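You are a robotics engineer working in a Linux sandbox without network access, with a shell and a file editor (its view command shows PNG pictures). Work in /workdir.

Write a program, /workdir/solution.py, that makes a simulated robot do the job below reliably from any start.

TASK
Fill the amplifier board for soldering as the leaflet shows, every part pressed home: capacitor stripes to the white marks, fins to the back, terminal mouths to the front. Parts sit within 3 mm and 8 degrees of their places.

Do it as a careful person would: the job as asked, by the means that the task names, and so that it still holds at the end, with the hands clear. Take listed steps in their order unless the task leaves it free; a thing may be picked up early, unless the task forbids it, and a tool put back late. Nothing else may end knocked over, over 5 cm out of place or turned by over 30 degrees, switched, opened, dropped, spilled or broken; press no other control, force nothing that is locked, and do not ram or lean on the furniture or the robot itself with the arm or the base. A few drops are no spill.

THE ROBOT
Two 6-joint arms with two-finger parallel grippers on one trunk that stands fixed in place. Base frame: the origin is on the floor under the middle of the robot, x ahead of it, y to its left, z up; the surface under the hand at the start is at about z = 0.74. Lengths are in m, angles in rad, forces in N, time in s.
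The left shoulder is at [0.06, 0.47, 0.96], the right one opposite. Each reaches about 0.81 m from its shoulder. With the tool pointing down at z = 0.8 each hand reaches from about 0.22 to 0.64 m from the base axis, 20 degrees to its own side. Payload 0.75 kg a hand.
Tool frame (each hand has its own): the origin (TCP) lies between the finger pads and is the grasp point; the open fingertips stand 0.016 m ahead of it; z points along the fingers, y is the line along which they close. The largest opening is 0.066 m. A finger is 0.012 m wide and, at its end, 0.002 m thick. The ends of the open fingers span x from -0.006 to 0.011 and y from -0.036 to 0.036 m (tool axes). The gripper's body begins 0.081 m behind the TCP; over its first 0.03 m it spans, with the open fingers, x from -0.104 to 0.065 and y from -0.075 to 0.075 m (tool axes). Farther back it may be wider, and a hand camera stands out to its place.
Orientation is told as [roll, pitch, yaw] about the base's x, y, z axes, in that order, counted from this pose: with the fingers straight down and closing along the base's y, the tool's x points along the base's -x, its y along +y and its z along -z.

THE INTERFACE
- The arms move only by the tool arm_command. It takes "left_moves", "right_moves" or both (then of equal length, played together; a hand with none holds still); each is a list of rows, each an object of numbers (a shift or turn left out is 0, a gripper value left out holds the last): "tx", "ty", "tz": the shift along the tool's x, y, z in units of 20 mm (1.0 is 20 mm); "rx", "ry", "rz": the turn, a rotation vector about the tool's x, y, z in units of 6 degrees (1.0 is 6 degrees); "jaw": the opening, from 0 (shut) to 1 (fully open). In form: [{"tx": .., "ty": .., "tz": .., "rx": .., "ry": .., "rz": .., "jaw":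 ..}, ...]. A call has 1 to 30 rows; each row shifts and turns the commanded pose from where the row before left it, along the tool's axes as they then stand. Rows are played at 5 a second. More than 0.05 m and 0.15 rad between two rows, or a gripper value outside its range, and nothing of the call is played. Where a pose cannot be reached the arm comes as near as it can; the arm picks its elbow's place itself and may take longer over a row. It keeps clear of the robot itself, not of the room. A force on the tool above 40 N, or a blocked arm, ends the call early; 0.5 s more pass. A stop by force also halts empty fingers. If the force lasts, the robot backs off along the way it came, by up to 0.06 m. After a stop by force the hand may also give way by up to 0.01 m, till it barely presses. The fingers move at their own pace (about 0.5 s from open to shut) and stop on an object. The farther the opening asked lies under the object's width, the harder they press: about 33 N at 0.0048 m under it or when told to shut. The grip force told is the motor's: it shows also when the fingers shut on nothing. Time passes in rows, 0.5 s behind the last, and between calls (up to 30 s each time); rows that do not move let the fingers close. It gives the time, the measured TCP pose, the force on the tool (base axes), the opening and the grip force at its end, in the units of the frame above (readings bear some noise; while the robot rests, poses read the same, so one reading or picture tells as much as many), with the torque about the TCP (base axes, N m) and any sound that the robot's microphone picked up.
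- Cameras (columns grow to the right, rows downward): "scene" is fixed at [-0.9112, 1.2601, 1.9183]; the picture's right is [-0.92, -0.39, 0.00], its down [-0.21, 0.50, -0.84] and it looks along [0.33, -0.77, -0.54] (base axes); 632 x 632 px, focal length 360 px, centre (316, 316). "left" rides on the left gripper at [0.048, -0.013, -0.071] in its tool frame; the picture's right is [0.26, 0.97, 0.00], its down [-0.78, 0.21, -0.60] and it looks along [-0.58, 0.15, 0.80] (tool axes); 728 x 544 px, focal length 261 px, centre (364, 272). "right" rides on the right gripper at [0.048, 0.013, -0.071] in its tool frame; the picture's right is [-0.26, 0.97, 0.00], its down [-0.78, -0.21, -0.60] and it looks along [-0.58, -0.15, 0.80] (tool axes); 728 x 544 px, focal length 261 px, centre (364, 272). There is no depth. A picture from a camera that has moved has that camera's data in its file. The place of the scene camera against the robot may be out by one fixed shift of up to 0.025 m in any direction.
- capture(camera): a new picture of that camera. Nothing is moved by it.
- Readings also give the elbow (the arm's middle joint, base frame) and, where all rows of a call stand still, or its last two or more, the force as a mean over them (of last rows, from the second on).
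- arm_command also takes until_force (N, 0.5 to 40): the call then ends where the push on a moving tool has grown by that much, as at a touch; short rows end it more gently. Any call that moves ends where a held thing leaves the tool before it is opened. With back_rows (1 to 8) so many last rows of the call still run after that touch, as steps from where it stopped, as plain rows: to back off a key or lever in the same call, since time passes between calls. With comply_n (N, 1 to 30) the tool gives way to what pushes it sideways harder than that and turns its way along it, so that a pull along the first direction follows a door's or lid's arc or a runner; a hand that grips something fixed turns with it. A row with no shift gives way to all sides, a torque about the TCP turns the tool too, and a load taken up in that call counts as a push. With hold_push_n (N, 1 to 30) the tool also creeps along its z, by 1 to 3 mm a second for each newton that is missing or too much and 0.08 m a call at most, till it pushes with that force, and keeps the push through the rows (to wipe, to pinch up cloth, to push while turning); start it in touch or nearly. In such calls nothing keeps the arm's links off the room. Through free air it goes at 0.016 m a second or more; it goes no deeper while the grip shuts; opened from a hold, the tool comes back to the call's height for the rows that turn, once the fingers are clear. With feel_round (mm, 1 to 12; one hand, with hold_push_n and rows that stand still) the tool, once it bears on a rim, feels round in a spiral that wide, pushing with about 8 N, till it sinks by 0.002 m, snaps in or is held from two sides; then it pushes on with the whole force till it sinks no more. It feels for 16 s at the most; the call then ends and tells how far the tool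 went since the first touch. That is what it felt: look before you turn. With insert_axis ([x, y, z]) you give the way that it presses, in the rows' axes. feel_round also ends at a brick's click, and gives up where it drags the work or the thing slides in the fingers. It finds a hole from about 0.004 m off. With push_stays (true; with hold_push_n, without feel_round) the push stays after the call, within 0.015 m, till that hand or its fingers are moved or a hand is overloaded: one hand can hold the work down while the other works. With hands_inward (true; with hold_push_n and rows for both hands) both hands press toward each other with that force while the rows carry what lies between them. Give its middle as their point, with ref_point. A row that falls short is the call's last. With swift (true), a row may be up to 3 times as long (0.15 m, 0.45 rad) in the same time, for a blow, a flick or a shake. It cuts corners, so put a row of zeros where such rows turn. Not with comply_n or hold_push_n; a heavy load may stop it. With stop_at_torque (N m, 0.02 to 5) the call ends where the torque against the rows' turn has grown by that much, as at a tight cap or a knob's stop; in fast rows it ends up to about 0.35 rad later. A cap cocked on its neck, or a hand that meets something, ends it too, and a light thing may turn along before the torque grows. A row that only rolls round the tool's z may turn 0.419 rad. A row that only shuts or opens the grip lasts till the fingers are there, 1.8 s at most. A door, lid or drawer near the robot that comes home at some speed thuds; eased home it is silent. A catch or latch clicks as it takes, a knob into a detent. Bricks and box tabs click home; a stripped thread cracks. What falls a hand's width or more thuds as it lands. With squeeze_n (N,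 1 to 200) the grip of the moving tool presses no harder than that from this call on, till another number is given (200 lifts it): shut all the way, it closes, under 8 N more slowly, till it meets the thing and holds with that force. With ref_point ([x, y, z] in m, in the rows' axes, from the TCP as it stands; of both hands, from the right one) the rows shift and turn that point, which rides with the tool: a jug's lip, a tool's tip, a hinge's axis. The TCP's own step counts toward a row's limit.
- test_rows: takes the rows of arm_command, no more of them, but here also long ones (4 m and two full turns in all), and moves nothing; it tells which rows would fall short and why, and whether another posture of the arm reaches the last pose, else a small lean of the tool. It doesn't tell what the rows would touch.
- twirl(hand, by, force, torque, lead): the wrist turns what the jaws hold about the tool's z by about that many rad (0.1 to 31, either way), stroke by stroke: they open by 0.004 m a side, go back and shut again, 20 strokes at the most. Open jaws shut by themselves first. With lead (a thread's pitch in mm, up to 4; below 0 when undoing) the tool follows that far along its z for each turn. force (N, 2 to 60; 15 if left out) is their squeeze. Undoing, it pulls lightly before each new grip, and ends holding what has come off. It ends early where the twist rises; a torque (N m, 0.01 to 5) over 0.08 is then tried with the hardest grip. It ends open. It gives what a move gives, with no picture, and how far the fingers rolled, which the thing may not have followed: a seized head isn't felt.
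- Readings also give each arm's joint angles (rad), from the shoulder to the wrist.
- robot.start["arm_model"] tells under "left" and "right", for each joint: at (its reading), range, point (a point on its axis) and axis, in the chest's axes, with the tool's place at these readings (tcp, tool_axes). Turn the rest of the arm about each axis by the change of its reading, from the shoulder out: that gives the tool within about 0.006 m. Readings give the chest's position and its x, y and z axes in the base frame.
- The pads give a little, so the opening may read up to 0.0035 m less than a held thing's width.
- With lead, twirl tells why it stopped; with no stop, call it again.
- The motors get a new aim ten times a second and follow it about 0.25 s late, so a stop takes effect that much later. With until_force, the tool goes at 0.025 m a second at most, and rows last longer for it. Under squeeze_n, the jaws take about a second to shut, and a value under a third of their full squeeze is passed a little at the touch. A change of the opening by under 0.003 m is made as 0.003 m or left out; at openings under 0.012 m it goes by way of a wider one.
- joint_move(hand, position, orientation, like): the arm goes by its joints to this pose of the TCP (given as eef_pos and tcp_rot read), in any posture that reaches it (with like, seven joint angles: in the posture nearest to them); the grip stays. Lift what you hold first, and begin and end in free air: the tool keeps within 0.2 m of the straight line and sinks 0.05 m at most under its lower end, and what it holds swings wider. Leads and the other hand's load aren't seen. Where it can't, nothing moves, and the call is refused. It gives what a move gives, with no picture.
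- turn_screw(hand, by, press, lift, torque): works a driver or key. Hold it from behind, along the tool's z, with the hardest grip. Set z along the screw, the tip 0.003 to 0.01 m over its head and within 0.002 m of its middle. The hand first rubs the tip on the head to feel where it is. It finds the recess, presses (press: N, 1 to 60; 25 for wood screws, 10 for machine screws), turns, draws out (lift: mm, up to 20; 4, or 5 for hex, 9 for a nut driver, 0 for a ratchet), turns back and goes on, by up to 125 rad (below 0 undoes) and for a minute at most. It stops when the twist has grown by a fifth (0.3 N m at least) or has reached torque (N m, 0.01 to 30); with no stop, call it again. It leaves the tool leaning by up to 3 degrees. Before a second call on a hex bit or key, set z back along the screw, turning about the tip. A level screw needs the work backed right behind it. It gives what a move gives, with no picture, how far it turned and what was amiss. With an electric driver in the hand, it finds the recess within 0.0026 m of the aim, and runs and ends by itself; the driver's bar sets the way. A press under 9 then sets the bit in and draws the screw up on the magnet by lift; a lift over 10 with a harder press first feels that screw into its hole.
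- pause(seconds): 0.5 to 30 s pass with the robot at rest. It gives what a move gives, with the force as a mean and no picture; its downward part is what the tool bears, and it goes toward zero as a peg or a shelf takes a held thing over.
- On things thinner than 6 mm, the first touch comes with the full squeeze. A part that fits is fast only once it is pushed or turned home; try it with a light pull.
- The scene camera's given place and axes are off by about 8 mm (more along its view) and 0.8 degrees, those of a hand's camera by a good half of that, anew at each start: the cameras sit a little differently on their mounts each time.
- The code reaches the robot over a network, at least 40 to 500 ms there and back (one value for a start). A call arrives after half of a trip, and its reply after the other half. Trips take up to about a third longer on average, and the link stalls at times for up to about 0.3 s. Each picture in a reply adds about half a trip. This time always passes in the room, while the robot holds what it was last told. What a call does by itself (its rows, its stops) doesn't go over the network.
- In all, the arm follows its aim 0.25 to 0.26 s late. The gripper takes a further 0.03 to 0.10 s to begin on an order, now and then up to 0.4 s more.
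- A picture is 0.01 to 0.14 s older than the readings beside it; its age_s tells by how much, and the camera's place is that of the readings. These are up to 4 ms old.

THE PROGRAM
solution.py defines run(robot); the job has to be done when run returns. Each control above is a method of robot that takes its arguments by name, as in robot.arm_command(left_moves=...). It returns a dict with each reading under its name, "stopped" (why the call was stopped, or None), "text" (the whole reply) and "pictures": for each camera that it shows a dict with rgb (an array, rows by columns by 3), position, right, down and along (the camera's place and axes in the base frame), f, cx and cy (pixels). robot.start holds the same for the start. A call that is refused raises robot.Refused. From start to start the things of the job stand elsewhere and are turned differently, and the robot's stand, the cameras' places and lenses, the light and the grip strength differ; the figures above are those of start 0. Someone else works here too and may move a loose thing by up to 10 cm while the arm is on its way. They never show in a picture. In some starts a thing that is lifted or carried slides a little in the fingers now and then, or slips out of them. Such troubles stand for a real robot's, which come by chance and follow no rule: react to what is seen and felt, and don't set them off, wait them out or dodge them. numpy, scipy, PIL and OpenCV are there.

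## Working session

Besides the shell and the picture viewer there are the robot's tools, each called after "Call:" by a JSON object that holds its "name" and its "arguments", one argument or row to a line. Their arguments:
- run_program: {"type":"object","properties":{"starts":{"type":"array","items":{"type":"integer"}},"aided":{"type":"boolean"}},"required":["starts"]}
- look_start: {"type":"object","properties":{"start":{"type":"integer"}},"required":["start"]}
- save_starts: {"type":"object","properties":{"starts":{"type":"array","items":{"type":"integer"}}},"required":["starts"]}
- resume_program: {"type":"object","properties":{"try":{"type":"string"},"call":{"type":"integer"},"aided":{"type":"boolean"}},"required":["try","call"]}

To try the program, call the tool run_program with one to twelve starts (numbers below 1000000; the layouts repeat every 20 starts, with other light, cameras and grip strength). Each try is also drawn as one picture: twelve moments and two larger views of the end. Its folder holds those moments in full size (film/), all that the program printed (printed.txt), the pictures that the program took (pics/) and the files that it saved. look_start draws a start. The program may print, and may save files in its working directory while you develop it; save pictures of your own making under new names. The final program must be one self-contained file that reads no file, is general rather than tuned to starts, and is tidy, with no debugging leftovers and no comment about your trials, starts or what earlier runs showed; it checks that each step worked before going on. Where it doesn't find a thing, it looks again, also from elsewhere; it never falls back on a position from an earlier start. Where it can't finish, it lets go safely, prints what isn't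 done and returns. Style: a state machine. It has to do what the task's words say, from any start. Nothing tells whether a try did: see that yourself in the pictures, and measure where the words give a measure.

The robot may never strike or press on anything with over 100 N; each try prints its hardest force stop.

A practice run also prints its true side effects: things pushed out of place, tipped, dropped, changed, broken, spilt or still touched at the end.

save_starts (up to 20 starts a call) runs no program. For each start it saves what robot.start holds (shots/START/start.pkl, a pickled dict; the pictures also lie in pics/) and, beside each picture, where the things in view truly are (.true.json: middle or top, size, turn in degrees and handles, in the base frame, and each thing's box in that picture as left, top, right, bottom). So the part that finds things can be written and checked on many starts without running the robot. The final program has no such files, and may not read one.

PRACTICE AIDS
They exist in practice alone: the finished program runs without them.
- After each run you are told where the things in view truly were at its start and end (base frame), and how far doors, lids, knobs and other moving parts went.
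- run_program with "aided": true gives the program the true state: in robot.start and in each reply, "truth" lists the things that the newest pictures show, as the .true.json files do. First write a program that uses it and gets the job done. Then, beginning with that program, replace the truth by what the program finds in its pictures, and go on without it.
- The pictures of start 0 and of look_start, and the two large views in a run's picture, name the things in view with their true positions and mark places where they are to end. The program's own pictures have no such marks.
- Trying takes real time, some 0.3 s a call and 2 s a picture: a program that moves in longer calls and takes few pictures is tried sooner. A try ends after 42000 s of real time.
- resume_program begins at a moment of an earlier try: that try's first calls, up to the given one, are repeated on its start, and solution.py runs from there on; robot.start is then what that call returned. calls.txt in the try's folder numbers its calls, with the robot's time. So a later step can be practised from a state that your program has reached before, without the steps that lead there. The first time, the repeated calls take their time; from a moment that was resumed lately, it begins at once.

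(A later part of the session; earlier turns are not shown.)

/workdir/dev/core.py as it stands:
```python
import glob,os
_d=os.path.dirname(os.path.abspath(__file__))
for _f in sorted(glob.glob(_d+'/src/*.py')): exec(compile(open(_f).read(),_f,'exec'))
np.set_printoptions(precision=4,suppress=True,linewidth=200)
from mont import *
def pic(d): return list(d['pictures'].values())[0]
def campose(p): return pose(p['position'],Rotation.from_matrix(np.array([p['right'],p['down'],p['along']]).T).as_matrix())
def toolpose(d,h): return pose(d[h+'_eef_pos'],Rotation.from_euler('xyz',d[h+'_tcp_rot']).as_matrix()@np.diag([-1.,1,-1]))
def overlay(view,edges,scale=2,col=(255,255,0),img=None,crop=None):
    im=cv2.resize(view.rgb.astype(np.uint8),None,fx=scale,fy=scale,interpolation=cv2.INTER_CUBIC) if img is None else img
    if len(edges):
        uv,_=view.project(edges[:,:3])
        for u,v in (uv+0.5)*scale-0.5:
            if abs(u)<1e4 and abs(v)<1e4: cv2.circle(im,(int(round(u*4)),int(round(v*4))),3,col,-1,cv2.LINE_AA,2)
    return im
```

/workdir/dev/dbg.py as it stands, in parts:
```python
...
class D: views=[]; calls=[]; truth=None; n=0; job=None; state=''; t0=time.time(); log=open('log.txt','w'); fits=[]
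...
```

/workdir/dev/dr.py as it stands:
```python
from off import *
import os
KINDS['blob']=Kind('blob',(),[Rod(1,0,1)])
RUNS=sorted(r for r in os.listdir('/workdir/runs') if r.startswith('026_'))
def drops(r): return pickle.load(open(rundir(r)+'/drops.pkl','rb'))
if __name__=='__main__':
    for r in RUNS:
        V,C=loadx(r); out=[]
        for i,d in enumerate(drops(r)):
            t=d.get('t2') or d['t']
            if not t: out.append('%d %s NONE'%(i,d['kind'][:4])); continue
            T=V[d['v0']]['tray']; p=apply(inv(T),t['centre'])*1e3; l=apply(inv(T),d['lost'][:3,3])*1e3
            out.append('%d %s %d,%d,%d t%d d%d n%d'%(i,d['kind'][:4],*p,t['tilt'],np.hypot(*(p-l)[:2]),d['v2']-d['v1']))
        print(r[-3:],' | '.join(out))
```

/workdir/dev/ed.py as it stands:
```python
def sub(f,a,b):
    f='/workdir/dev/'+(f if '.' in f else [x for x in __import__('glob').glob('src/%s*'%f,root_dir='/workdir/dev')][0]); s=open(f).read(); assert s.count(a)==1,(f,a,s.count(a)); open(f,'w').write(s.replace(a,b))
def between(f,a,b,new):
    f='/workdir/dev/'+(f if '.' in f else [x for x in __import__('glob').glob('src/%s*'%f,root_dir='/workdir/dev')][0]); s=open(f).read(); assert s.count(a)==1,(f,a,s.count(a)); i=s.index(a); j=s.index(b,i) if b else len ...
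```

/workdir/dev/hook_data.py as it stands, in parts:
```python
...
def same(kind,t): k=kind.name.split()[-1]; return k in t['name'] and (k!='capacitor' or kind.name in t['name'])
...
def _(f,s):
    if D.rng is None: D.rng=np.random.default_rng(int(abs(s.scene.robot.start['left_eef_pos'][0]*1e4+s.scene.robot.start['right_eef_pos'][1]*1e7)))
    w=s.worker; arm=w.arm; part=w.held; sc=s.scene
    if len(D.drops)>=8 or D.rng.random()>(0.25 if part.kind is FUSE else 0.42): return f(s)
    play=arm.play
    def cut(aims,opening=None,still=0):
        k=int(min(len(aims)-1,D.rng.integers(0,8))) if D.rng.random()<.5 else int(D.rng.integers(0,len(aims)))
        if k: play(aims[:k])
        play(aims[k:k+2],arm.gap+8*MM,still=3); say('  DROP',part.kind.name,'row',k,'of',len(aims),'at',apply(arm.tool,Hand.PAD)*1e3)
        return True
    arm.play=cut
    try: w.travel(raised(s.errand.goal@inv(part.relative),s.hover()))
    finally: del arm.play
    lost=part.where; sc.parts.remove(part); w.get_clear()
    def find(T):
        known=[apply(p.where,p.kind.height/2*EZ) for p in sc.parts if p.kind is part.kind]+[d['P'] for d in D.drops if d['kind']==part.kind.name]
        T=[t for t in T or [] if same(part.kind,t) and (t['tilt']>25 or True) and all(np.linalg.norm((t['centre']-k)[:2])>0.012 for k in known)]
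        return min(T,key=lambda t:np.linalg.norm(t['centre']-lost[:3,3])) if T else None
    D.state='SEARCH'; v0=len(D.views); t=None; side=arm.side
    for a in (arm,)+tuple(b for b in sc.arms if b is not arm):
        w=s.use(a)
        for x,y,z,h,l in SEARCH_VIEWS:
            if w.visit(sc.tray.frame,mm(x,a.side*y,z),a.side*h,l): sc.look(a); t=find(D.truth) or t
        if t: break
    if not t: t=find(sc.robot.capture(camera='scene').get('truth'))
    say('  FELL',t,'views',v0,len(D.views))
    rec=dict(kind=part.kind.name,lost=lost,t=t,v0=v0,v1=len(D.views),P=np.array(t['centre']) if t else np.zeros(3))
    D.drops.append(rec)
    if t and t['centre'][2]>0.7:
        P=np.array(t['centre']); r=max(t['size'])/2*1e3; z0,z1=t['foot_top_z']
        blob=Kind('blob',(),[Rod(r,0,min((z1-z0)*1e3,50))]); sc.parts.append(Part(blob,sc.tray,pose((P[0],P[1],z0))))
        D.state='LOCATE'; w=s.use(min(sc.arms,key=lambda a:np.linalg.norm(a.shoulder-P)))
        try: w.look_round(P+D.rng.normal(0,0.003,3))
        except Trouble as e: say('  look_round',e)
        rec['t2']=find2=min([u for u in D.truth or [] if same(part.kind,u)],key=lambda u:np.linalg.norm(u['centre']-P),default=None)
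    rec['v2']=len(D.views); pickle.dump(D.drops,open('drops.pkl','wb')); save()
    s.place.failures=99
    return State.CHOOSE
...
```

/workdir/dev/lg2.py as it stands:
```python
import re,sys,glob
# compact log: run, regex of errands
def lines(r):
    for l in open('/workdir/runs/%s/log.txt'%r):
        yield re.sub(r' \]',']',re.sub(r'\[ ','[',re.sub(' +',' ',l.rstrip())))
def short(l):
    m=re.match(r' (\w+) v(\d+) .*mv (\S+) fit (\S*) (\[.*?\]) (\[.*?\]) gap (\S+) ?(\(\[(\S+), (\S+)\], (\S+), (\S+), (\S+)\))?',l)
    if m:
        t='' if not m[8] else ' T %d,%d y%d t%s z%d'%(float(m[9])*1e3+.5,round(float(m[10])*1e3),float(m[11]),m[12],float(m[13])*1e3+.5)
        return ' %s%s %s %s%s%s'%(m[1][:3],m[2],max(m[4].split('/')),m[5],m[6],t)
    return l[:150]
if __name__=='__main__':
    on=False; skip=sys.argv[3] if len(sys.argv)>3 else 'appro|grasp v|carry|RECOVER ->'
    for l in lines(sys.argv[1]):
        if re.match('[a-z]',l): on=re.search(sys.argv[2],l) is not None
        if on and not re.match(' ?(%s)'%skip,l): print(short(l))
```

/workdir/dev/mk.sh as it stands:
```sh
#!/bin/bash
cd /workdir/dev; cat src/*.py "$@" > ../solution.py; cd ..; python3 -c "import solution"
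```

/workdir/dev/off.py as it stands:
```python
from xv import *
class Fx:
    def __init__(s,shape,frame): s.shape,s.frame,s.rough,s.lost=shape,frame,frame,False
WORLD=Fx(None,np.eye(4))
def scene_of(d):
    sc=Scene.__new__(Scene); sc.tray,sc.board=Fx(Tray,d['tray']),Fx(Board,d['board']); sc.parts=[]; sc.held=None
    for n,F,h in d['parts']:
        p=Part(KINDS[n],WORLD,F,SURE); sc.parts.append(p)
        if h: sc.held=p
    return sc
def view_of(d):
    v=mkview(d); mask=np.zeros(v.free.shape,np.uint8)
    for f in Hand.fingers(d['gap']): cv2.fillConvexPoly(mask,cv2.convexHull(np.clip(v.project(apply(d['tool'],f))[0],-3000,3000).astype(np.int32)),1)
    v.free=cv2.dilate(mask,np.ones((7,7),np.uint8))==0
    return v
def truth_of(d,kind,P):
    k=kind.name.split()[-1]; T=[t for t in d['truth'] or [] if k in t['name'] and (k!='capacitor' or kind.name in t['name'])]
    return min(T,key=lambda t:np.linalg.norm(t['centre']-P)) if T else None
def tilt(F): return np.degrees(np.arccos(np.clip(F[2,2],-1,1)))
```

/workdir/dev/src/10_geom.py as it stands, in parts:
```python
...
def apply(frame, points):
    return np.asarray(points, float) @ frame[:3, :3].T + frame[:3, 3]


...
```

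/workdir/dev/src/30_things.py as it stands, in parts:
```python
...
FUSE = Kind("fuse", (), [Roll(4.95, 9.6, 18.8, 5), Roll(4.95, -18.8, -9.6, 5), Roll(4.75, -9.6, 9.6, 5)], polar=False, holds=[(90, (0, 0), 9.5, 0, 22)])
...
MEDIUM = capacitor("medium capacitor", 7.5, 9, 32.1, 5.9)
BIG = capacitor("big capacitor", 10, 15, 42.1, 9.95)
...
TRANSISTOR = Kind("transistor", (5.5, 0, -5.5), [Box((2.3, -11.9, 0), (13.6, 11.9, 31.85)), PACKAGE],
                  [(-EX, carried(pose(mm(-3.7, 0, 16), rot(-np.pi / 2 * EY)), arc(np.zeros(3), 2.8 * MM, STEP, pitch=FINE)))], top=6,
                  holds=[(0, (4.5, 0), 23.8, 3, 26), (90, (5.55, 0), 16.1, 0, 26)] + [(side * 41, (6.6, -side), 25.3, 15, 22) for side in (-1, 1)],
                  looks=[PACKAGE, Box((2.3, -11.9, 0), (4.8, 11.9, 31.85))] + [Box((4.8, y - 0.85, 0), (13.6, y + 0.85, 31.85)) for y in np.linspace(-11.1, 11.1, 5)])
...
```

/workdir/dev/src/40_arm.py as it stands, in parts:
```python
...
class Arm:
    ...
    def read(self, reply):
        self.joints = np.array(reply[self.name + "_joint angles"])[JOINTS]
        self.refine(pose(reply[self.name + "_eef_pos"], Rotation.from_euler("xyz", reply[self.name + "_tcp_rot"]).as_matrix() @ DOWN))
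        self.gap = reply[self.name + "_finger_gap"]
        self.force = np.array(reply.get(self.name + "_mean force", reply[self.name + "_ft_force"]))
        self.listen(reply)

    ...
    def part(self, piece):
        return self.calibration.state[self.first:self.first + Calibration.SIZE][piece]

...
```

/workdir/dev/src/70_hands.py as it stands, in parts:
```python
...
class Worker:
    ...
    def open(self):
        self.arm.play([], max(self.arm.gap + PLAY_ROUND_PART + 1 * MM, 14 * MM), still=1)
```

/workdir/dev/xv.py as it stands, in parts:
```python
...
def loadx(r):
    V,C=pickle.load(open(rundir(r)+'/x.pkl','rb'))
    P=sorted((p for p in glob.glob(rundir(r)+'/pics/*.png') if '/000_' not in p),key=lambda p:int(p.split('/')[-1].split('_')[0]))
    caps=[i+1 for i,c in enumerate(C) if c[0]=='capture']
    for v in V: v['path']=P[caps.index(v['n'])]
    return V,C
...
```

```bash
cd /workdir/dev; cat > /tmp/e.py <<'E'
from ed import *
between('hook_data.py',"    def find(T):","    D.state='SEARCH'","""    def mine(c): return apply(sc.tray.frame,np.array(c)-(0.565,0,0.752))
    def find(T):
        def placed(t): return t['tilt']<(20 if part.kind is FUSE else 8) and min(abs(t['foot_top_z'][0]-z) for z in ((0.758,0.795) if part.kind is FUSE else (0.758,0.785)))<0.0016 and abs(abs(t['yaw'])-90)<8
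        T=[t for t in T or [] if same(part.kind,t) and not placed(t) and all(np.linalg.norm(mine(t['centre'])-d['P'])>0.008 for d in D.drops if d['kind']==part.kind.name)]
        return min(T,key=lambda t:np.linalg.norm(t['centre']-lost[:3,3])) if T else None
""")
sub('hook_data.py',"P=np.array(t['centre']) if t else np.zeros(3))","P=mine(t['centre']) if t else np.zeros(3))")
sub('hook_data.py',"P=np.array(t['centre']); r=","P=mine(t['centre']); r=")
sub('hook_data.py',"(0.25 if part.kind is FUSE else 0.42)","(0.25 if part.kind is FUSE else 0.55 if part.kind in (MEDIUM,BIG,TRANSISTOR) else 0.3)")
E
PYTHONPATH=. python3 /tmp/e.py; sed -i 's/len(D.drops)>=8/len(D.drops)>=10/g' hook_data.py; ./mk.sh dbg.py hook_data.py && echo ok
cat > keep.py <<'E'
# copy the pictures of chosen states out of runs/, so that they survive a restart
from xv import *
import os,shutil
for r in sorted(os.listdir('/workdir/runs')):
    if not r.startswith(sys.argv[1]): continue
    V,C=loadx(r); os.makedirs('/workdir/data/'+r,exist_ok=True)
    for i,v in enumerate(V):
        if len(sys.argv)<3 or v['tag'] in sys.argv[2:]: shutil.copy(v['path'],'/workdir/data/%s/%d.png'%(r,i))
E
python3 - <<'E'
import re
s=open('/workdir/dev/xv.py').read()
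s=s.replace("    for v in V: v['path']=P[caps.index(v['n'])]","    for i,v in enumerate(V): v['path']=P[caps.index(v['n'])] if P else '/workdir/data/%s/%d.png'%(r,i)")
open('/workdir/dev/xv.py','w').write(s)
E
```

```text
ok
```

Call:
{"name": "run_program", "arguments": {
  "starts": [210,211,212,213,214,215,216,217],
  "aided": true
}}

```text
start 210: the program ran to its end; ended at 1442 s after 1066 calls; force stops 0; side effects: none; picture: runs/027_start210/film.png
truly, at the start (base frame, m): big capacitor middle [0.64, 0.21, 0.782], turned -90.0 degrees; big capacitor middle [0.64, 0.35, 0.782], turned 90.0 degrees; medium capacitor middle [0.565, 0.21, 0.777], turned -90.0 degrees; medium capacitor middle [0.64, -0.35, 0.777], turned -90.0 degrees; slim capacitor middle [0.49, 0.28, 0.773], turned 90.0 degrees; cement resistor middle [0.49, 0.21, 0.774], turned -90.0 degrees; cement resistor middle [0.565, 0.28, 0.774], turned -90.0 degrees; cement resistor middle [0.49, -0.28, 0.774], turned -90.0 degrees; copper coil middle [0.565, 0.35, 0.772], turned -90.0 degrees; copper coil middle [0.565, -0.21, 0.772], turned -90.0 degrees; finned transistor middle [0.645, 0.28, 0.777], turned -90.0 degrees; finned transistor middle [0.645, -0.21, 0.777], turned -90.0 degrees; speaker relay middle [0.64, -0.28, 0.774], turned 90.0 degrees; bridge rectifier middle [0.49, 0.35, 0.772], turned -90.0 degrees; terminal block middle [0.49, -0.21, 0.771], turned -90.0 degrees; terminal block middle [0.565, -0.28, 0.771], turned 90.0 degrees
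truly, at the end (base frame, m): big capacitor middle [0.607, 0.218, 0.773], turned -98.0 degrees; medium capacitor middle [0.608, 0.18, 0.761], turned -102.0 degrees; medium capacitor middle [0.53, 0.018, 0.805], turned -90.0 degrees; slim capacitor middle [0.535, 0.208, 0.759], turned 0.0 degrees; slim capacitor middle [0.538, -0.133, 0.801], turned -106.0 degrees; cement resistor middle [0.573, -0.003, 0.802], turned -90.0 degrees; cement resistor middle [0.573, 0.028, 0.802], turned -90.0 degrees; cement resistor middle [0.573, -0.034, 0.802], turned -90.0 degrees; cement resistor middle [0.573, -0.065, 0.802], turned -90.0 degrees; copper coil middle [0.53, -0.046, 0.799], turned -90.0 degrees; copper coil middle [0.573, -0.108, 0.799], turned -90.0 degrees; bridge rectifier middle [0.574, 0.11, 0.799], turned -90.0 degrees; terminal block middle [0.53, -0.082, 0.798], turned -90.0 degrees; terminal block middle [0.53, -0.117, 0.798], turned -90.0 degrees; cartridge fuse middle [0.531, 0.114, 0.801], turned -90.0 degrees
grasp: the medium capacitor is held so that the hand has no room at its seat
grasp: the transistor is held so that the hand has no room at its seat
Not pressed home: fuse, relay, slim capacitor, slim capacitor, medium capacitor, transistor, transistor, big capacitor, big capacitor.
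calls 1066 time 1823

start 211: the program ran to its end; ended at 1515 s after 1064 calls; force stops 0; side effects: none; picture: runs/027_start211/film.png
truly, at the start (base frame, m): big capacitor middle [0.64, 0.21, 0.782], turned -90.0 degrees; big capacitor middle [0.64, 0.35, 0.782], turned 90.0 degrees; medium capacitor middle [0.565, 0.21, 0.777], turned -90.0 degrees; medium capacitor middle [0.64, -0.35, 0.777], turned -90.0 degrees; slim capacitor middle [0.49, 0.28, 0.773], turned 90.0 degrees; cement resistor middle [0.49, 0.21, 0.774], turned -90.0 degrees; cement resistor middle [0.565, 0.28, 0.774], turned -90.0 degrees; copper coil middle [0.565, 0.35, 0.772], turned -90.0 degrees; copper coil middle [0.565, -0.21, 0.772], turned -90.0 degrees; finned transistor middle [0.645, 0.28, 0.777], turned -90.0 degrees; finned transistor middle [0.645, -0.21, 0.777], turned -90.0 degrees; speaker relay middle [0.64, -0.28, 0.774], turned 90.0 degrees; bridge rectifier middle [0.49, 0.35, 0.772], turned -90.0 degrees; terminal block middle [0.49, -0.21, 0.771], turned -90.0 degrees; terminal block middle [0.565, -0.28, 0.771], turned 90.0 degrees; cartridge fuse middle [0.459, 0.045, 0.764], turned -90.0 degrees
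truly, at the end (base frame, m): big capacitor middle [0.662, 0.166, 0.767], turned -79.0 degrees; big capacitor middle [0.601, 0.358, 0.772], turned 55.0 degrees; medium capacitor middle [0.592, 0.222, 0.771], turned 92.0 degrees; medium capacitor middle [0.529, 0.019, 0.805], turned -90.0 degrees; slim capacitor middle [0.529, -0.014, 0.801], turned -90.0 degrees; cement resistor middle [0.572, -0.002, 0.802], turned -90.0 degrees; cement resistor middle [0.572, 0.029, 0.802], turned -90.0 degrees; cement resistor middle [0.516, -0.199, 0.762], turned -84.0 degrees; cement resistor middle [0.571, -0.064, 0.802], turned -90.0 degrees; copper coil middle [0.528, -0.045, 0.799], turned -90.0 degrees; copper coil middle [0.571, -0.107, 0.8], turned -90.0 degrees; finned transistor middle [0.672, 0.235, 0.76], turned -118.0 degrees; finned transistor middle [0.618, -0.063, 0.805], turned -90.0 degrees; bridge rectifier middle [0.572, 0.112, 0.799], turned -90.0 degrees; terminal block middle [0.551, -0.123, 0.798], turned -69.0 degrees; terminal block middle [0.528, -0.116, 0.798], turned -90.0 degrees
insert: the fuse is held so that the hand has no room at its seat
Not pressed home: fuse, terminal block, resistor, slim capacitor, medium capacitor, transistor, big capacitor, big capacitor.
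calls 1064 time 1961

start 212: the program ran to its end; ended at 1631 s after 1026 calls; force stops 0; side effects: ab big1 on the floor; picture: runs/027_start212/film.png
truly, at the start (base frame, m): big capacitor middle [0.64, 0.21, 0.782], turned -90.0 degrees; big capacitor middle [0.64, 0.35, 0.782], turned 90.0 degrees; medium capacitor middle [0.565, 0.21, 0.777], turned -90.0 degrees; medium capacitor middle [0.64, -0.35, 0.777], turned -90.0 degrees; slim capacitor middle [0.49, 0.28, 0.773], turned 90.0 degrees; cement resistor middle [0.49, 0.21, 0.774], turned -90.0 degrees; cement resistor middle [0.565, 0.28, 0.774], turned -90.0 degrees; cement resistor middle [0.49, -0.28, 0.774], turned -90.0 degrees; copper coil middle [0.565, -0.21, 0.772], turned -90.0 degrees; finned transistor middle [0.645, 0.28, 0.777], turned -90.0 degrees; finned transistor middle [0.645, -0.21, 0.777], turned -90.0 degrees; speaker relay middle [0.64, -0.28, 0.774], turned 90.0 degrees; terminal block middle [0.49, -0.21, 0.771], turned -90.0 degrees; terminal block middle [0.565, -0.28, 0.771], turned 90.0 degrees; cartridge fuse middle [0.459, 0.045, 0.764], turned -90.0 degrees; cartridge fuse middle [0.459, -0.045, 0.764], turned -90.0 degrees
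truly, at the end (base frame, m): big capacitor middle [0.615, 0.113, 0.81], turned -90.0 degrees; medium capacitor middle [0.529, 0.018, 0.805], turned -90.0 degrees; medium capacitor middle [0.638, -0.35, 0.777], turned -90.0 degrees; slim capacitor middle [0.572, 0.062, 0.801], turned -90.0 degrees; slim capacitor middle [0.529, -0.015, 0.801], turned -90.0 degrees; cement resistor middle [0.532, 0.186, 0.759], turned -1.0 degrees; cement resistor middle [0.572, -0.003, 0.802], turned -90.0 degrees; cement resistor middle [0.572, -0.035, 0.802], turned -90.0 degrees; cement resistor middle [0.657, -0.156, 0.757], turned 33.0 degrees; copper coil middle [0.529, -0.047, 0.8], turned -90.0 degrees; copper coil middle [0.572, -0.109, 0.799], turned -90.0 degrees; finned transistor middle [0.629, 0.171, 0.766], turned -93.0 degrees; finned transistor middle [0.654, -0.058, 0.76], turned -86.0 degrees; speaker relay middle [0.597, -0.188, 0.758], turned 34.0 degrees; bridge rectifier middle [0.572, 0.11, 0.799], turned -90.0 degrees; terminal block middle [0.529, -0.082, 0.798], turned -90.0 degrees
grasp: a finger stands on the medium capacitor
Not pressed home: fuse, fuse, relay, resistor, resistor, medium capacitor, transistor, transistor, big capacitor.
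calls 1026 time 1972

start 213: the program ran to its end; ended at 1565 s after 1174 calls; force stops 0; side effects: none; picture: runs/027_start213/film.png
truly, at the start (base frame, m): big capacitor middle [0.64, 0.21, 0.782], turned -90.0 degrees; big capacitor middle [0.64, 0.35, 0.782], turned 90.0 degrees; medium capacitor middle [0.565, 0.21, 0.777], turned -90.0 degrees; medium capacitor middle [0.64, -0.35, 0.777], turned -90.0 degrees; slim capacitor middle [0.49, 0.28, 0.773], turned 90.0 degrees; slim capacitor middle [0.49, -0.35, 0.773], turned -90.0 degrees; cement resistor middle [0.49, 0.21, 0.774], turned -90.0 degrees; cement resistor middle [0.565, 0.28, 0.774], turned -90.0 degrees; cement resistor middle [0.49, -0.28, 0.774], turned -90.0 degrees; cement resistor middle [0.565, -0.35, 0.774], turned -90.0 degrees; copper coil middle [0.565, 0.35, 0.772], turned -90.0 degrees; copper coil middle [0.565, -0.21, 0.772], turned -90.0 degrees; finned transistor middle [0.645, 0.28, 0.777], turned -90.0 degrees; finned transistor middle [0.645, -0.21, 0.777], turned -90.0 degrees; speaker relay middle [0.64, -0.28, 0.774], turned 90.0 degrees; bridge rectifier middle [0.49, 0.35, 0.772], turned -90.0 degrees
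truly, at the end (base frame, m): big capacitor middle [0.613, 0.117, 0.81], turned -90.0 degrees; big capacitor middle [0.645, 0.362, 0.78], turned 141.0 degrees; medium capacitor middle [0.514, 0.201, 0.77], turned -84.0 degrees; medium capacitor middle [0.597, -0.349, 0.771], turned -90.0 degrees; slim capacitor middle [0.57, 0.065, 0.801], turned -90.0 degrees; slim capacitor middle [0.528, -0.012, 0.801], turned -90.0 degrees; cement resistor middle [0.611, 0.075, 0.799], turned -170.0 degrees; cement resistor middle [0.571, 0.031, 0.802], turned -90.0 degrees; cement resistor middle [0.571, -0.062, 0.802], turned -90.0 degrees; copper coil middle [0.61, 0.211, 0.761], turned -89.0 degrees; copper coil middle [0.571, -0.105, 0.799], turned -90.0 degrees; finned transistor middle [0.618, -0.061, 0.805], turned -90.0 degrees; speaker relay middle [0.608, -0.314, 0.758], turned 9.0 degrees; bridge rectifier middle [0.57, 0.114, 0.799], turned -90.0 degrees; terminal block middle [0.528, -0.08, 0.798], turned -90.0 degrees; terminal block middle [0.529, -0.114, 0.798], turned -90.0 degrees
insert: the fuse is held so that the hand has no room at its seat
grasp: the fuse is held so that the hand has no room at its seat
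grasp: the fuse is held so that the hand has no room at its seat
carry: the terminal block is held so that the hand has no room at its seat
Not pressed home: fuse, relay, coil, resistor, resistor, medium capacitor, medium capacitor, transistor, big capacitor.
calls 1174 time 2062

start 214: the program ran to its end; ended at 1492 s after 1066 calls; force stops 0; side effects: none; picture: runs/027_start214/film.png
truly, at the start (base frame, m): big capacitor middle [0.64, 0.21, 0.782], turned -90.0 degrees; big capacitor middle [0.64, 0.35, 0.782], turned 90.0 degrees; medium capacitor middle [0.565, 0.21, 0.777], turned -90.0 degrees; medium capacitor middle [0.64, -0.35, 0.777], turned -90.0 degrees; slim capacitor middle [0.49, 0.28, 0.773], turned 90.0 degrees; slim capacitor middle [0.49, -0.35, 0.773], turned -90.0 degrees; cement resistor middle [0.49, 0.21, 0.774], turned -90.0 degrees; cement resistor middle [0.565, 0.28, 0.774], turned -90.0 degrees; cement resistor middle [0.49, -0.28, 0.774], turned -90.0 degrees; copper coil middle [0.565, 0.35, 0.772], turned -90.0 degrees; copper coil middle [0.565, -0.21, 0.772], turned -90.0 degrees; finned transistor middle [0.645, 0.28, 0.777], turned -90.0 degrees; finned transistor middle [0.645, -0.21, 0.777], turned -90.0 degrees; speaker relay middle [0.64, -0.28, 0.774], turned 90.0 degrees; bridge rectifier middle [0.49, 0.35, 0.772], turned -90.0 degrees; terminal block middle [0.49, -0.21, 0.771], turned -90.0 degrees
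truly, at the end (base frame, m): big capacitor middle [0.663, 0.166, 0.767], turned -77.0 degrees; big capacitor middle [0.607, 0.3, 0.767], turned -6.0 degrees; medium capacitor middle [0.608, 0.194, 0.761], turned -28.0 degrees; medium capacitor middle [0.638, -0.166, 0.761], turned -98.0 degrees; slim capacitor middle [0.573, 0.063, 0.801], turned -90.0 degrees; slim capacitor middle [0.53, -0.211, 0.759], turned -135.0 degrees; cement resistor middle [0.573, -0.002, 0.802], turned -90.0 degrees; cement resistor middle [0.573, 0.029, 0.802], turned -90.0 degrees; cement resistor middle [0.573, -0.034, 0.802], turned -90.0 degrees; cement resistor middle [0.573, -0.065, 0.802], turned -90.0 degrees; copper coil middle [0.53, -0.046, 0.799], turned -90.0 degrees; finned transistor middle [0.432, 0.055, 0.768], turned -180.0 degrees; finned transistor middle [0.675, -0.099, 0.76], turned 89.0 degrees; bridge rectifier middle [0.571, 0.174, 0.776], turned 90.0 degrees; terminal block middle [0.526, -0.171, 0.764], turned -75.0 degrees; terminal block middle [0.53, -0.116, 0.798], turned -90.0 degrees
Not pressed home: terminal block, relay, rectifier, slim capacitor, medium capacitor, medium capacitor, transistor, transistor, big capacitor, big capacitor.
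calls 1066 time 1779

start 215: the program ran to its end; ended at 1465 s after 1016 calls; force stops 0; side effects: none; picture: runs/027_start215/film.png
truly, at the start (base frame, m): big capacitor middle [0.64, 0.21, 0.782], turned -90.0 degrees; big capacitor middle [0.64, 0.35, 0.782], turned 90.0 degrees; medium capacitor middle [0.565, 0.21, 0.777], turned -90.0 degrees; medium capacitor middle [0.64, -0.35, 0.777], turned -90.0 degrees; slim capacitor middle [0.49, 0.28, 0.773], turned 90.0 degrees; cement resistor middle [0.49, 0.21, 0.774], turned -90.0 degrees; cement resistor middle [0.565, 0.28, 0.774], turned -90.0 degrees; cement resistor middle [0.49, -0.28, 0.774], turned -90.0 degrees; cement resistor middle [0.565, -0.35, 0.774], turned -90.0 degrees; copper coil middle [0.565, 0.35, 0.772], turned -90.0 degrees; copper coil middle [0.565, -0.21, 0.772], turned -90.0 degrees; finned transistor middle [0.645, 0.28, 0.777], turned -90.0 degrees; finned transistor middle [0.645, -0.21, 0.777], turned -90.0 degrees; speaker relay middle [0.64, -0.28, 0.774], turned 90.0 degrees; bridge rectifier middle [0.49, 0.35, 0.772], turned -90.0 degrees; terminal block middle [0.49, -0.21, 0.771], turned -90.0 degrees
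truly, at the end (base frame, m): big capacitor middle [0.733, 0.095, 0.76], turned 180.0 degrees; big capacitor middle [0.607, 0.356, 0.767], turned 90.0 degrees; medium capacitor middle [0.53, 0.019, 0.805], turned -90.0 degrees; medium capacitor middle [0.612, -0.345, 0.768], turned -102.0 degrees; slim capacitor middle [0.574, 0.063, 0.801], turned -90.0 degrees; cement resistor middle [0.508, 0.169, 0.757], turned -88.0 degrees; cement resistor middle [0.573, 0.029, 0.802], turned -90.0 degrees; cement resistor middle [0.573, -0.034, 0.802], turned -90.0 degrees; copper coil middle [0.518, 0.035, 0.801], turned 96.0 degrees; copper coil middle [0.573, -0.108, 0.8], turned -90.0 degrees; speaker relay middle [0.602, -0.309, 0.764], turned -43.0 degrees; bridge rectifier middle [0.574, 0.111, 0.799], turned -90.0 degrees; terminal block middle [0.53, -0.081, 0.798], turned -90.0 degrees; terminal block middle [0.53, -0.117, 0.798], turned -90.0 degrees; cartridge fuse middle [0.531, 0.114, 0.801], turned -90.0 degrees
grasp: the medium capacitor is held so that the hand has no room at its seat
grasp: the arm was stopped as it rose
Not pressed home: fuse, relay, coil, resistor, slim capacitor, medium capacitor, transistor, transistor, big capacitor, big capacitor.
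calls 1016 time 1769

start 216: the program ran to its end; ended at 1734 s after 1047 calls; force stops 0; side effects: none; picture: runs/027_start216/film.png
truly, at the start (base frame, m): big capacitor middle [0.64, 0.21, 0.782], turned -90.0 degrees; big capacitor middle [0.64, 0.35, 0.782], turned 90.0 degrees; medium capacitor middle [0.565, 0.21, 0.777], turned -90.0 degrees; medium capacitor middle [0.64, -0.35, 0.777], turned -90.0 degrees; slim capacitor middle [0.49, 0.28, 0.773], turned 90.0 degrees; cement resistor middle [0.49, 0.21, 0.774], turned -90.0 degrees; cement resistor middle [0.565, 0.28, 0.774], turned -90.0 degrees; cement resistor middle [0.49, -0.28, 0.774], turned -90.0 degrees; cement resistor middle [0.565, -0.35, 0.774], turned -90.0 degrees; copper coil middle [0.565, 0.35, 0.772], turned -90.0 degrees; copper coil middle [0.565, -0.21, 0.772], turned -90.0 degrees; finned transistor middle [0.645, 0.28, 0.777], turned -90.0 degrees; finned transistor middle [0.645, -0.21, 0.777], turned -90.0 degrees; speaker relay middle [0.64, -0.28, 0.774], turned 90.0 degrees; bridge rectifier middle [0.49, 0.35, 0.772], turned -90.0 degrees; terminal block middle [0.49, -0.21, 0.771], turned -90.0 degrees
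truly, at the end (base frame, m): big capacitor middle [0.64, 0.21, 0.782], turned -90.0 degrees; big capacitor middle [0.64, 0.35, 0.782], turned 90.0 degrees; medium capacitor middle [0.525, 0.229, 0.761], turned 132.0 degrees; slim capacitor middle [0.572, 0.064, 0.801], turned -90.0 degrees; cement resistor middle [0.49, 0.206, 0.774], turned -90.0 degrees; cement resistor middle [0.593, 0.228, 0.762], turned -94.0 degrees; finned transistor middle [0.561, 0.179, 0.772], turned -17.0 degrees; finned transistor middle [0.645, -0.21, 0.777], turned -90.0 degrees; bridge rectifier middle [0.572, 0.112, 0.799], turned -90.0 degrees; terminal block middle [0.529, -0.08, 0.798], turned -90.0 degrees; cartridge fuse middle [0.529, 0.115, 0.801], turned -90.0 degrees; cartridge fuse middle [0.476, 0.043, 0.757], turned -90.0 degrees
insert: the fuse is held so that the hand has no room at its seat
carry: the fuse is held so that the hand has no room at its seat
grasp: the coil is held so that the hand has no room at its seat
insert: the arm was stopped
Not pressed home: fuse, terminal block, coil, resistor, resistor, resistor, slim capacitor, medium capacitor, medium capacitor, transistor, transistor, big capacitor, big capacitor.
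calls 1047 time 2034

start 217: the program ran to its end; ended at 1259 s after 945 calls; force stops 0; side effects: none; picture: runs/027_start217/film.png
truly, at the start (base frame, m): big capacitor middle [0.64, 0.21, 0.782], turned -90.0 degrees; big capacitor middle [0.64, 0.35, 0.782], turned 90.0 degrees; medium capacitor middle [0.565, 0.21, 0.777], turned -90.0 degrees; medium capacitor middle [0.64, -0.35, 0.777], turned -90.0 degrees; slim capacitor middle [0.49, 0.28, 0.773], turned 90.0 degrees; cement resistor middle [0.49, 0.21, 0.774], turned -90.0 degrees; cement resistor middle [0.565, 0.28, 0.774], turned -90.0 degrees; cement resistor middle [0.49, -0.28, 0.774], turned -90.0 degrees; cement resistor middle [0.565, -0.35, 0.774], turned -90.0 degrees; copper coil middle [0.565, 0.35, 0.772], turned -90.0 degrees; copper coil middle [0.565, -0.21, 0.772], turned -90.0 degrees; finned transistor middle [0.645, 0.28, 0.777], turned -90.0 degrees; finned transistor middle [0.645, -0.21, 0.777], turned -90.0 degrees; speaker relay middle [0.64, -0.28, 0.774], turned 90.0 degrees; bridge rectifier middle [0.49, 0.35, 0.772], turned -90.0 degrees; terminal block middle [0.49, -0.21, 0.771], turned -90.0 degrees
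truly, at the end (base frame, m): big capacitor middle [0.682, 0.114, 0.767], turned -103.0 degrees; big capacitor middle [0.595, 0.314, 0.774], turned 73.0 degrees; medium capacitor middle [0.592, 0.081, 0.801], turned -155.0 degrees; medium capacitor middle [0.53, 0.018, 0.805], turned -90.0 degrees; slim capacitor middle [0.573, 0.062, 0.801], turned -90.0 degrees; slim capacitor middle [0.529, -0.015, 0.801], turned -90.0 degrees; cement resistor middle [0.573, -0.003, 0.802], turned -90.0 degrees; cement resistor middle [0.573, 0.028, 0.802], turned -90.0 degrees; cement resistor middle [0.572, -0.034, 0.802], turned -90.0 degrees; cement resistor middle [0.572, -0.065, 0.802], turned -90.0 degrees; copper coil middle [0.529, -0.046, 0.799], turned -90.0 degrees; copper coil middle [0.572, -0.108, 0.799], turned -90.0 degrees; finned transistor middle [0.679, 0.241, 0.76], turned -90.0 degrees; speaker relay middle [0.615, -0.113, 0.801], turned -90.0 degrees; bridge rectifier middle [0.573, 0.11, 0.799], turned -90.0 degrees; terminal block middle [0.529, -0.082, 0.798], turned -90.0 degrees
grasp: the fuse is held so that the hand has no room at its seat
Not pressed home: terminal block, medium capacitor, transistor, transistor, big capacitor, big capacitor.
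calls 945 time 1643
```

```bash
cd /workdir/dev; python3 keep.py 027 SEARCH LOCATE; du -sh ../data; sed -i 's/026_/027_/' dr.py; python3 dr.py
```

```text
578M	../data
210 0 fuse -258,-6,-9 t14 d163 n2 | 1 rela 99,-175,7 t55 d77 n7 | 2 slim -32,205,4 t90 d41 n6 | 3 slim -29,-135,46 t99 d58 n7 | 4 medi 40,176,6 t90 d42 n7 | 5 tran 82,-17,5 t90 d24 n3 | 6 tran 114,-229,5 t90 d40 n7 | 7 big  79,117,12 t90 d16 n7 | 8 big  39,215,18 t65 d44 n7
211 0 fuse -94,-6,3 t12 d38 n7 | 1 term -17,-120,44 t90 d44 n7 | 2 resi -47,-201,8 t108 d87 n6 | 3 slim -33,252,5 t90 d31 n6 | 4 medi 30,219,17 t180 d95 n6 | 5 tran 111,236,12 t90 d99 n7 | 6 big  40,354,18 t71 d54 n6 | 7 big  100,162,13 t90 d70 n7
212 0 fuse -90,66,3 t10 d51 n6 | 1 rela 33,-181,4 t90 d69 n6 | 2 resi -98,144,5 t90 d69 n6 | 3 resi 93,-149,3 t90 d68 n7 | 4 medi NONE | 5 tran 60,177,12 t90 d36 n7 | 6 tran 87,-51,6 t90 d41 n7 | 7 big  238,1716,-737 t90 d1376 n0
213 0 fuse NONE | 1 rela 40,-317,4 t90 d22 n6 | 2 coil 46,207,7 t90 d59 n6 | 3 resi 46,71,45 t90 d26 n7 | 4 resi -40,-286,3 t90 d74 n6 | 5 medi 29,-352,17 t180 d95 n6 | 6 medi -51,198,16 t123 d83 n6 | 7 tran 122,-149,6 t90 d59 n7 | 8 big  81,357,26 t91 d43 n7
214 0 term -47,-166,9 t69 d38 n6 | 1 rela 31,-205,3 t90 d92 n6 | 2 rect 3,175,21 t143 d39 n7 | 3 slim -38,-209,4 t90 d65 n6 | 4 medi 38,195,6 t90 d55 n7 | 5 medi 69,-164,6 t90 d78 n7 | 6 tran -137,56,13 t68 d23 n6 | 7 tran 106,-97,5 t90 d67 n7 | 8 big  37,301,12 t90 d28 n7 | 9 big  93,167,12 t90 d70 n7
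215 0 fuse NONE | 1 rela 33,-315,11 t90 d20 n6 | 2 coil -37,28,48 t90 d79 n7 | 3 resi -56,167,4 t90 d57 n6 | 4 slim -43,-259,5 t90 d82 n6 | 5 medi 45,-346,15 t116 d39 n6 | 6 tran -129,98,7 t90 d84 n6 | 7 tran 105,-210,7 t90 d48 n7 | 8 big  167,92,7 t90 d122 n4
216 0 fuse -92,42,3 t11 d12 n6 | 1 term -40,-240,3 t90 d41 n6 | 2 coil -40,-196,11 t180 d59 n6 | 3 resi NONE | 4 resi 20,226,10 t48 d59 n6 | 5 resi -31,-211,10 t115 d39 n6 | 6 slim -25,-193,12 t128 d14 n6 | 7 medi -28,208,15 t120 d67 n6 | 8 medi 31,-238,6 t90 d85 n6 | 9 tran -7,177,18 t75 d26 n7
217 0 term -27,-243,5 t90 d18 n6 | 1 medi 57,90,47 t90 d57 n7 | 2 tran 121,236,6 t90 d107 n7 | 3 tran 122,-155,6 t90 d88 n7 | 4 big  37,309,21 t60 d11 n6 | 5 big  123,109,13 t90 d71 n7
```

```bash
cd /workdir/dev; ls ../runs/027_start213/pics | wc -l; for r in 211 213 216 217; do echo "== $r"; python3 lg2.py 027_start$r '^fuse' 'appro|RECOVER ->|land|FELL|relea v|sink|set_d' | cut -c1-150 | grep -B5 TROUBLE; done
```

```text
562
== 211
 car28 0.60 [0. 0.2 -0.][-0. -0. -0.5] T 531,116 y-89 t11 z834
 ins29 0.62 [0. -0. -0.1][-0. 0. 0.] T 531,110 y-90 t13 z808
 inse 5:0.3,0.3,2.5(11) 5:0.2,0.3,2.5(12) 10:-0.2,0.2,1.4(12) 14:-0.7,0.3,-0.7(17) 18:-1.6,0.1,-4.4(19)
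 pre30 0.55 [-1.3 0. -0.6][0.1 -7.4 -0.] T 531,113 y-90 t13 z795
 ins31 0.55 [-0.1 0.1 0.2][0.1 -0. 0.1] T 530,114 y-90 t13 z797
 TROUBLE INSERT the fuse is held so that the hand has no room at its seat call 91
== 213
 car28 0.56 [0. 0.2 -0.1][0.1 0.1 0.] T 533,114 y-90 t12 z837
 ins29 0.60 [-0. -0. 0.][-0. -0.1 0.] T 532,112 y-90 t14 z809
 inse 5:0.5,0.4,3.6(8) 5:0.5,0.4,3.1(7) 5:0.7,0.6,2.6(12) 5:0.6,0.5,2.5(11) 10:0.6,0.2,1.7(14) 14:0.3,-0.0,1.5(17) 18:-0.3,0.0,1.3(24) 22:-0.6,-0.1,1.
 pre30 0.60 [-1. 0.1 0.9][0. -3.6 -0.] T 530,115 y-90 t14 z797
 ins31 0.62 [0.5 -0.1 -0.8][-0.1 0.4 -0.3] T 528,116 y-90 t13 z810
 TROUBLE INSERT the fuse is held so that the hand has no room at its seat call 95
--
 car37 0.57 [-0.1 0.1 0.][0. -0.1 0.] T 532,117 y-89 t10 z842
 ins38 0.57 [-0. 0. 0.][0. -0.2 0.] T 529,114 y-90 t11 z810
 inse 5:0.3,0.4,2.5(9) 5:0.4,0.5,2.1(11) 5:0.5,0.5,2.0(12) 5:0.4,0.5,2.0(11) 10:0.3,0.5,1.5(15) 14:-0.2,0.2,-1.1(16) 18:0.1,0.1,-2.5(20)S
fuse [-43. 62.2] [-105.7 -44.7] left hd -90 ln 21 h 6 -> board call 140 t 326
 gra41 0.62 [0.2 0. -0.2][-0.2 0.7 -0.8] T 460,-43 y-89 t11 z795
 TROUBLE GRASP the fuse is held so that the hand has no room at its seat call 156
 car42 0.58 [-0.1 0. 0.1][0. -0. 0.] T 458,-45 y-90 t11 z796
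fuse [-43. 62.2] [-105.6 -44.] left hd -90 ln 21 h 6 -> board call 170 t 366
 gra46 0.66 [-0.3 0.1 -0.3][-0. 0.7 -0.4] T 458,-40 y-90 t12 z791
 TROUBLE GRASP the fuse is held so that the hand has no room at its seat call 184
== 216
 car28 0.66 [0.1 0.1 -0.1][-0. 0. -0.1] T 533,114 y-90 t10 z835
 ins29 0.67 [0. 0. -0.][-0. 0. 0.] T 529,111 y-90 t12 z808
 inse 5:-0.3,0.8,1.7(13) 10:-0.3,0.6,0.6(15) 14:-0.5,0.6,-0.5(16) 18:-1.4,0.3,-5.9(18)
 pre30 0.72 [-1.3 -0.2 -0.5][-0.4 -7.5 0.1] T 531,113 y-90 t14 z795
 ins31 0.66 [-0.5 0.2 0.5][0.3 0. 0.1] T 529,115 y-90 t12 z807
 TROUBLE INSERT the fuse is held so that the hand has no room at its seat call 92
--
 gra41 0.71 [0.5 0.2 -0.3][-0.1 0.4 -0.1] T 459,-45 y-90 t11 z794
 car42 0.69 [0. -0. -0.1][-0. -0. -0.] T 461,44 y-89 t11 z800
fuse [-43. 62.2] [-104.9 44.6] left hd -90 ln 18 h 6 -> board call 182 t 435
 gra46 0.69 [1.1 0.3 -0.2][0.2 0.5 -0.3] T 459,46 y-90 t11 z797
 car47 0.69 [0.1 -0. -0.2][-0. 0.1 -0.1] T 530,65 y-90 t10 z835
 TROUBLE CARRY the fuse is held so that the hand has no room at its seat call 196
== 217
fuse [-43. 113.2] [-105.8 45.6] left hd -90 ln 6 h 5 -> board call 59 t 141
 gra27 0.58 [0. -0. -0.4][-0. 0.1 -0.4] T 458,49 y-90 t11 z788
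 TROUBLE GRASP the fuse is held so that the hand has no room at its seat call 73
```

```bash
cd /workdir/dev; for r in 210 212 213 215 216; do echo "== $r"; python3 lg2.py 027_start$r '^(?!fuse)' 'RECOVER ->|land|FELL|relea v|sink' | cut -c1-130 | grep -B3 TROUBLE; done
```

```text
== 210
medium capacitor [-43. 18.] [75.1 -349.7] right hd 50 ln 30 h 13 -> board call 727 t 1280
 app170 0.66 [-0.1 -0.2 0.1][-0.4 0.1 -0.2] T 640,-350 y-90 t0 z758
 gra171 0.70 [-2. -0.1 1.5][1. -8.4 1.2] T 636,-353 y-93 t8 z773
 TROUBLE GRASP the medium capacitor is held so that the hand has no room at its seat call 742
--
transistor [41. -64.] [75.4 -209.9] right hd 41 ln 33 h 13 -> board call 865 t 1505
 app199 0.64 [-0.1 -0.7 0.7][-0.1 0.4 -1.9] T 646,-211 y-91 t0 z758
 gra200 0.65 [-2. 0.2 2.2][0.5 -8.6 0.5] T 642,-215 y-93 t7 z777
 TROUBLE GRASP the transistor is held so that the hand has no room at its seat call 882
== 212
 DROP medium capacitor row 0 of 22 at [649. -355. 859.7]
medium capacitor [-43. 18.] [-0. 210.2] left hd -50 ln 24 h 13 -> board call 807 t 1600
 app227 0.67 [0.2 -0.1 0.1][-0.2 -0.2 -0.7] T 565,210 y-90 t0 z758
 TROUBLE GRASP a finger stands on the medium capacitor call 810
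== 213
 app70 0.59 [0. 0.3 -0.1][-0.2 0.6 -0.] T 565,-280 y90 t0 z758
 gra71 0.68 [-0.8 -0.2 0.6][0.2 0.2 0.4] T 562,-282 y89 t1 z782
 car72 0.55 [0.1 0.1 -0.3][0.1 -0.5 0.1] T 529,-116 y-90 t0 z826
 TROUBLE CARRY the terminal block is held so that the hand has no room at its seat call 300
== 215
medium capacitor [-43. 18.] [0.1 210.1] left hd -80 ln 51 h 25 -> board call 655 t 1142
 app177 0.62 [-0.1 0.2 0.1][-0.4 -0. 0.1] T 565,210 y-90 t0 z758
 gra178 0.71 [0.5 -0.4 -1.2][-0.2 0.7 -0.2] T 561,213 y-90 t1 z790
 TROUBLE GRASP the medium capacitor is held so that the hand has no room at its seat call 667
--
big capacitor [43. 66.] [75.4 349.8] left hd -0 ln -3 h 9 -> [0. 230.] call 830 t 1442
 app227 0.67 [-0.5 0.1 -0.5][0.1 0.3 -0.2] T 640,350 y90 t0 z758
 ! 841 ['stopped in row 6 (left hand): the held thing left the tool; the commanded pose is now the measured one']
 TROUBLE GRASP the arm was stopped as it rose call 841
== 216
coil [-43. -47.] [0.2 349.9] left hd -50 ln 36 h 13 -> board call 472 t 984
 app117 0.72 [0.3 -0.5 -0.4][0.1 0.4 -0.] T 565,350 y-90 t0 z758
 gra118 0.76 [-2.7 0.3 1.7][0.2 -10.6 0.1] T 562,351 y-87 t10 z783
 TROUBLE GRASP the coil is held so that the hand has no room at its seat call 485
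--
 ins125 0.71 [0. 0. -0.][-0. -0. 0.1] T 536,-46 y-87 t2 z812
 inse 5:0.3,-0.3,6.0(8) 10:0.5,-0.3,5.6(14)
 pre126 0.64 [-1.8 0.2 -1.2][-0.8 -3.5 0.7] T 529,-46 y-90 t4 z788
 TROUBLE INSERT the arm was stopped call 533
```

```bash
cd /workdir/dev; cat t15.py; python3 t15.py "[('027_start211',29),('027_start211',30),('027_start211',31),('027_start216',29),('027_start216',30),('027_start216',31),('027_start213',30),('027_start213',31)]" "half=75,s=2.4,P='held'"; python3 - <<'E'
from xv import *
for r,vs in (('027_start211',(29,30,31)),('027_start216',(29,30,31)),('027_start213',(29,30,31))):
    V,C=loadx(r)
    for i in vs:
        t=min([t for t in V[i]['truth'] if 'fuse' in t['name']],key=lambda t:-t['centre'][2]); b=[t for t in V[i]['truth'] if 'bare' in t['name']][0]
        print(r,i,t['centre'],t['foot_top_z'],t['tilt'],b['centre'],b['foot_top_z'])
E
```

```text
from xv import *
L=eval(sys.argv[1]); kw=eval('dict(%s)'%(sys.argv[2] if len(sys.argv)>2 else '')); cols=kw.pop('cols',3); ims=[]
for r,i in L:
    V,_=loadx(r); d=V[i]; P=None
    if kw.get('P')=='held': 
        k2=dict(kw); k2['P']=[F[:3,3]+[0,0,.005] for n,F,h in d['parts'] if h][0]
    else: k2=kw
    ims.append(('%s %d %s'%(r[4:],i,d['tag']),zoom(d,**k2)))
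mont(ims,cols=cols,rot=False)
027_start211 29 [0.531, 0.11, 0.816] [0.808, 0.824] 13 [0.575, 0.0, 0.779] [0.752, 0.806]
027_start211 30 [0.531, 0.113, 0.803] [0.795, 0.812] 13 [0.575, 0.001, 0.779] [0.752, 0.806]
027_start211 31 [0.53, 0.114, 0.805] [0.797, 0.814] 13 [0.574, 0.001, 0.779] [0.752, 0.806]Traceback (most recent call last):
  File "<stdin>", line 5, in <module>
IndexError: list index out of range
```

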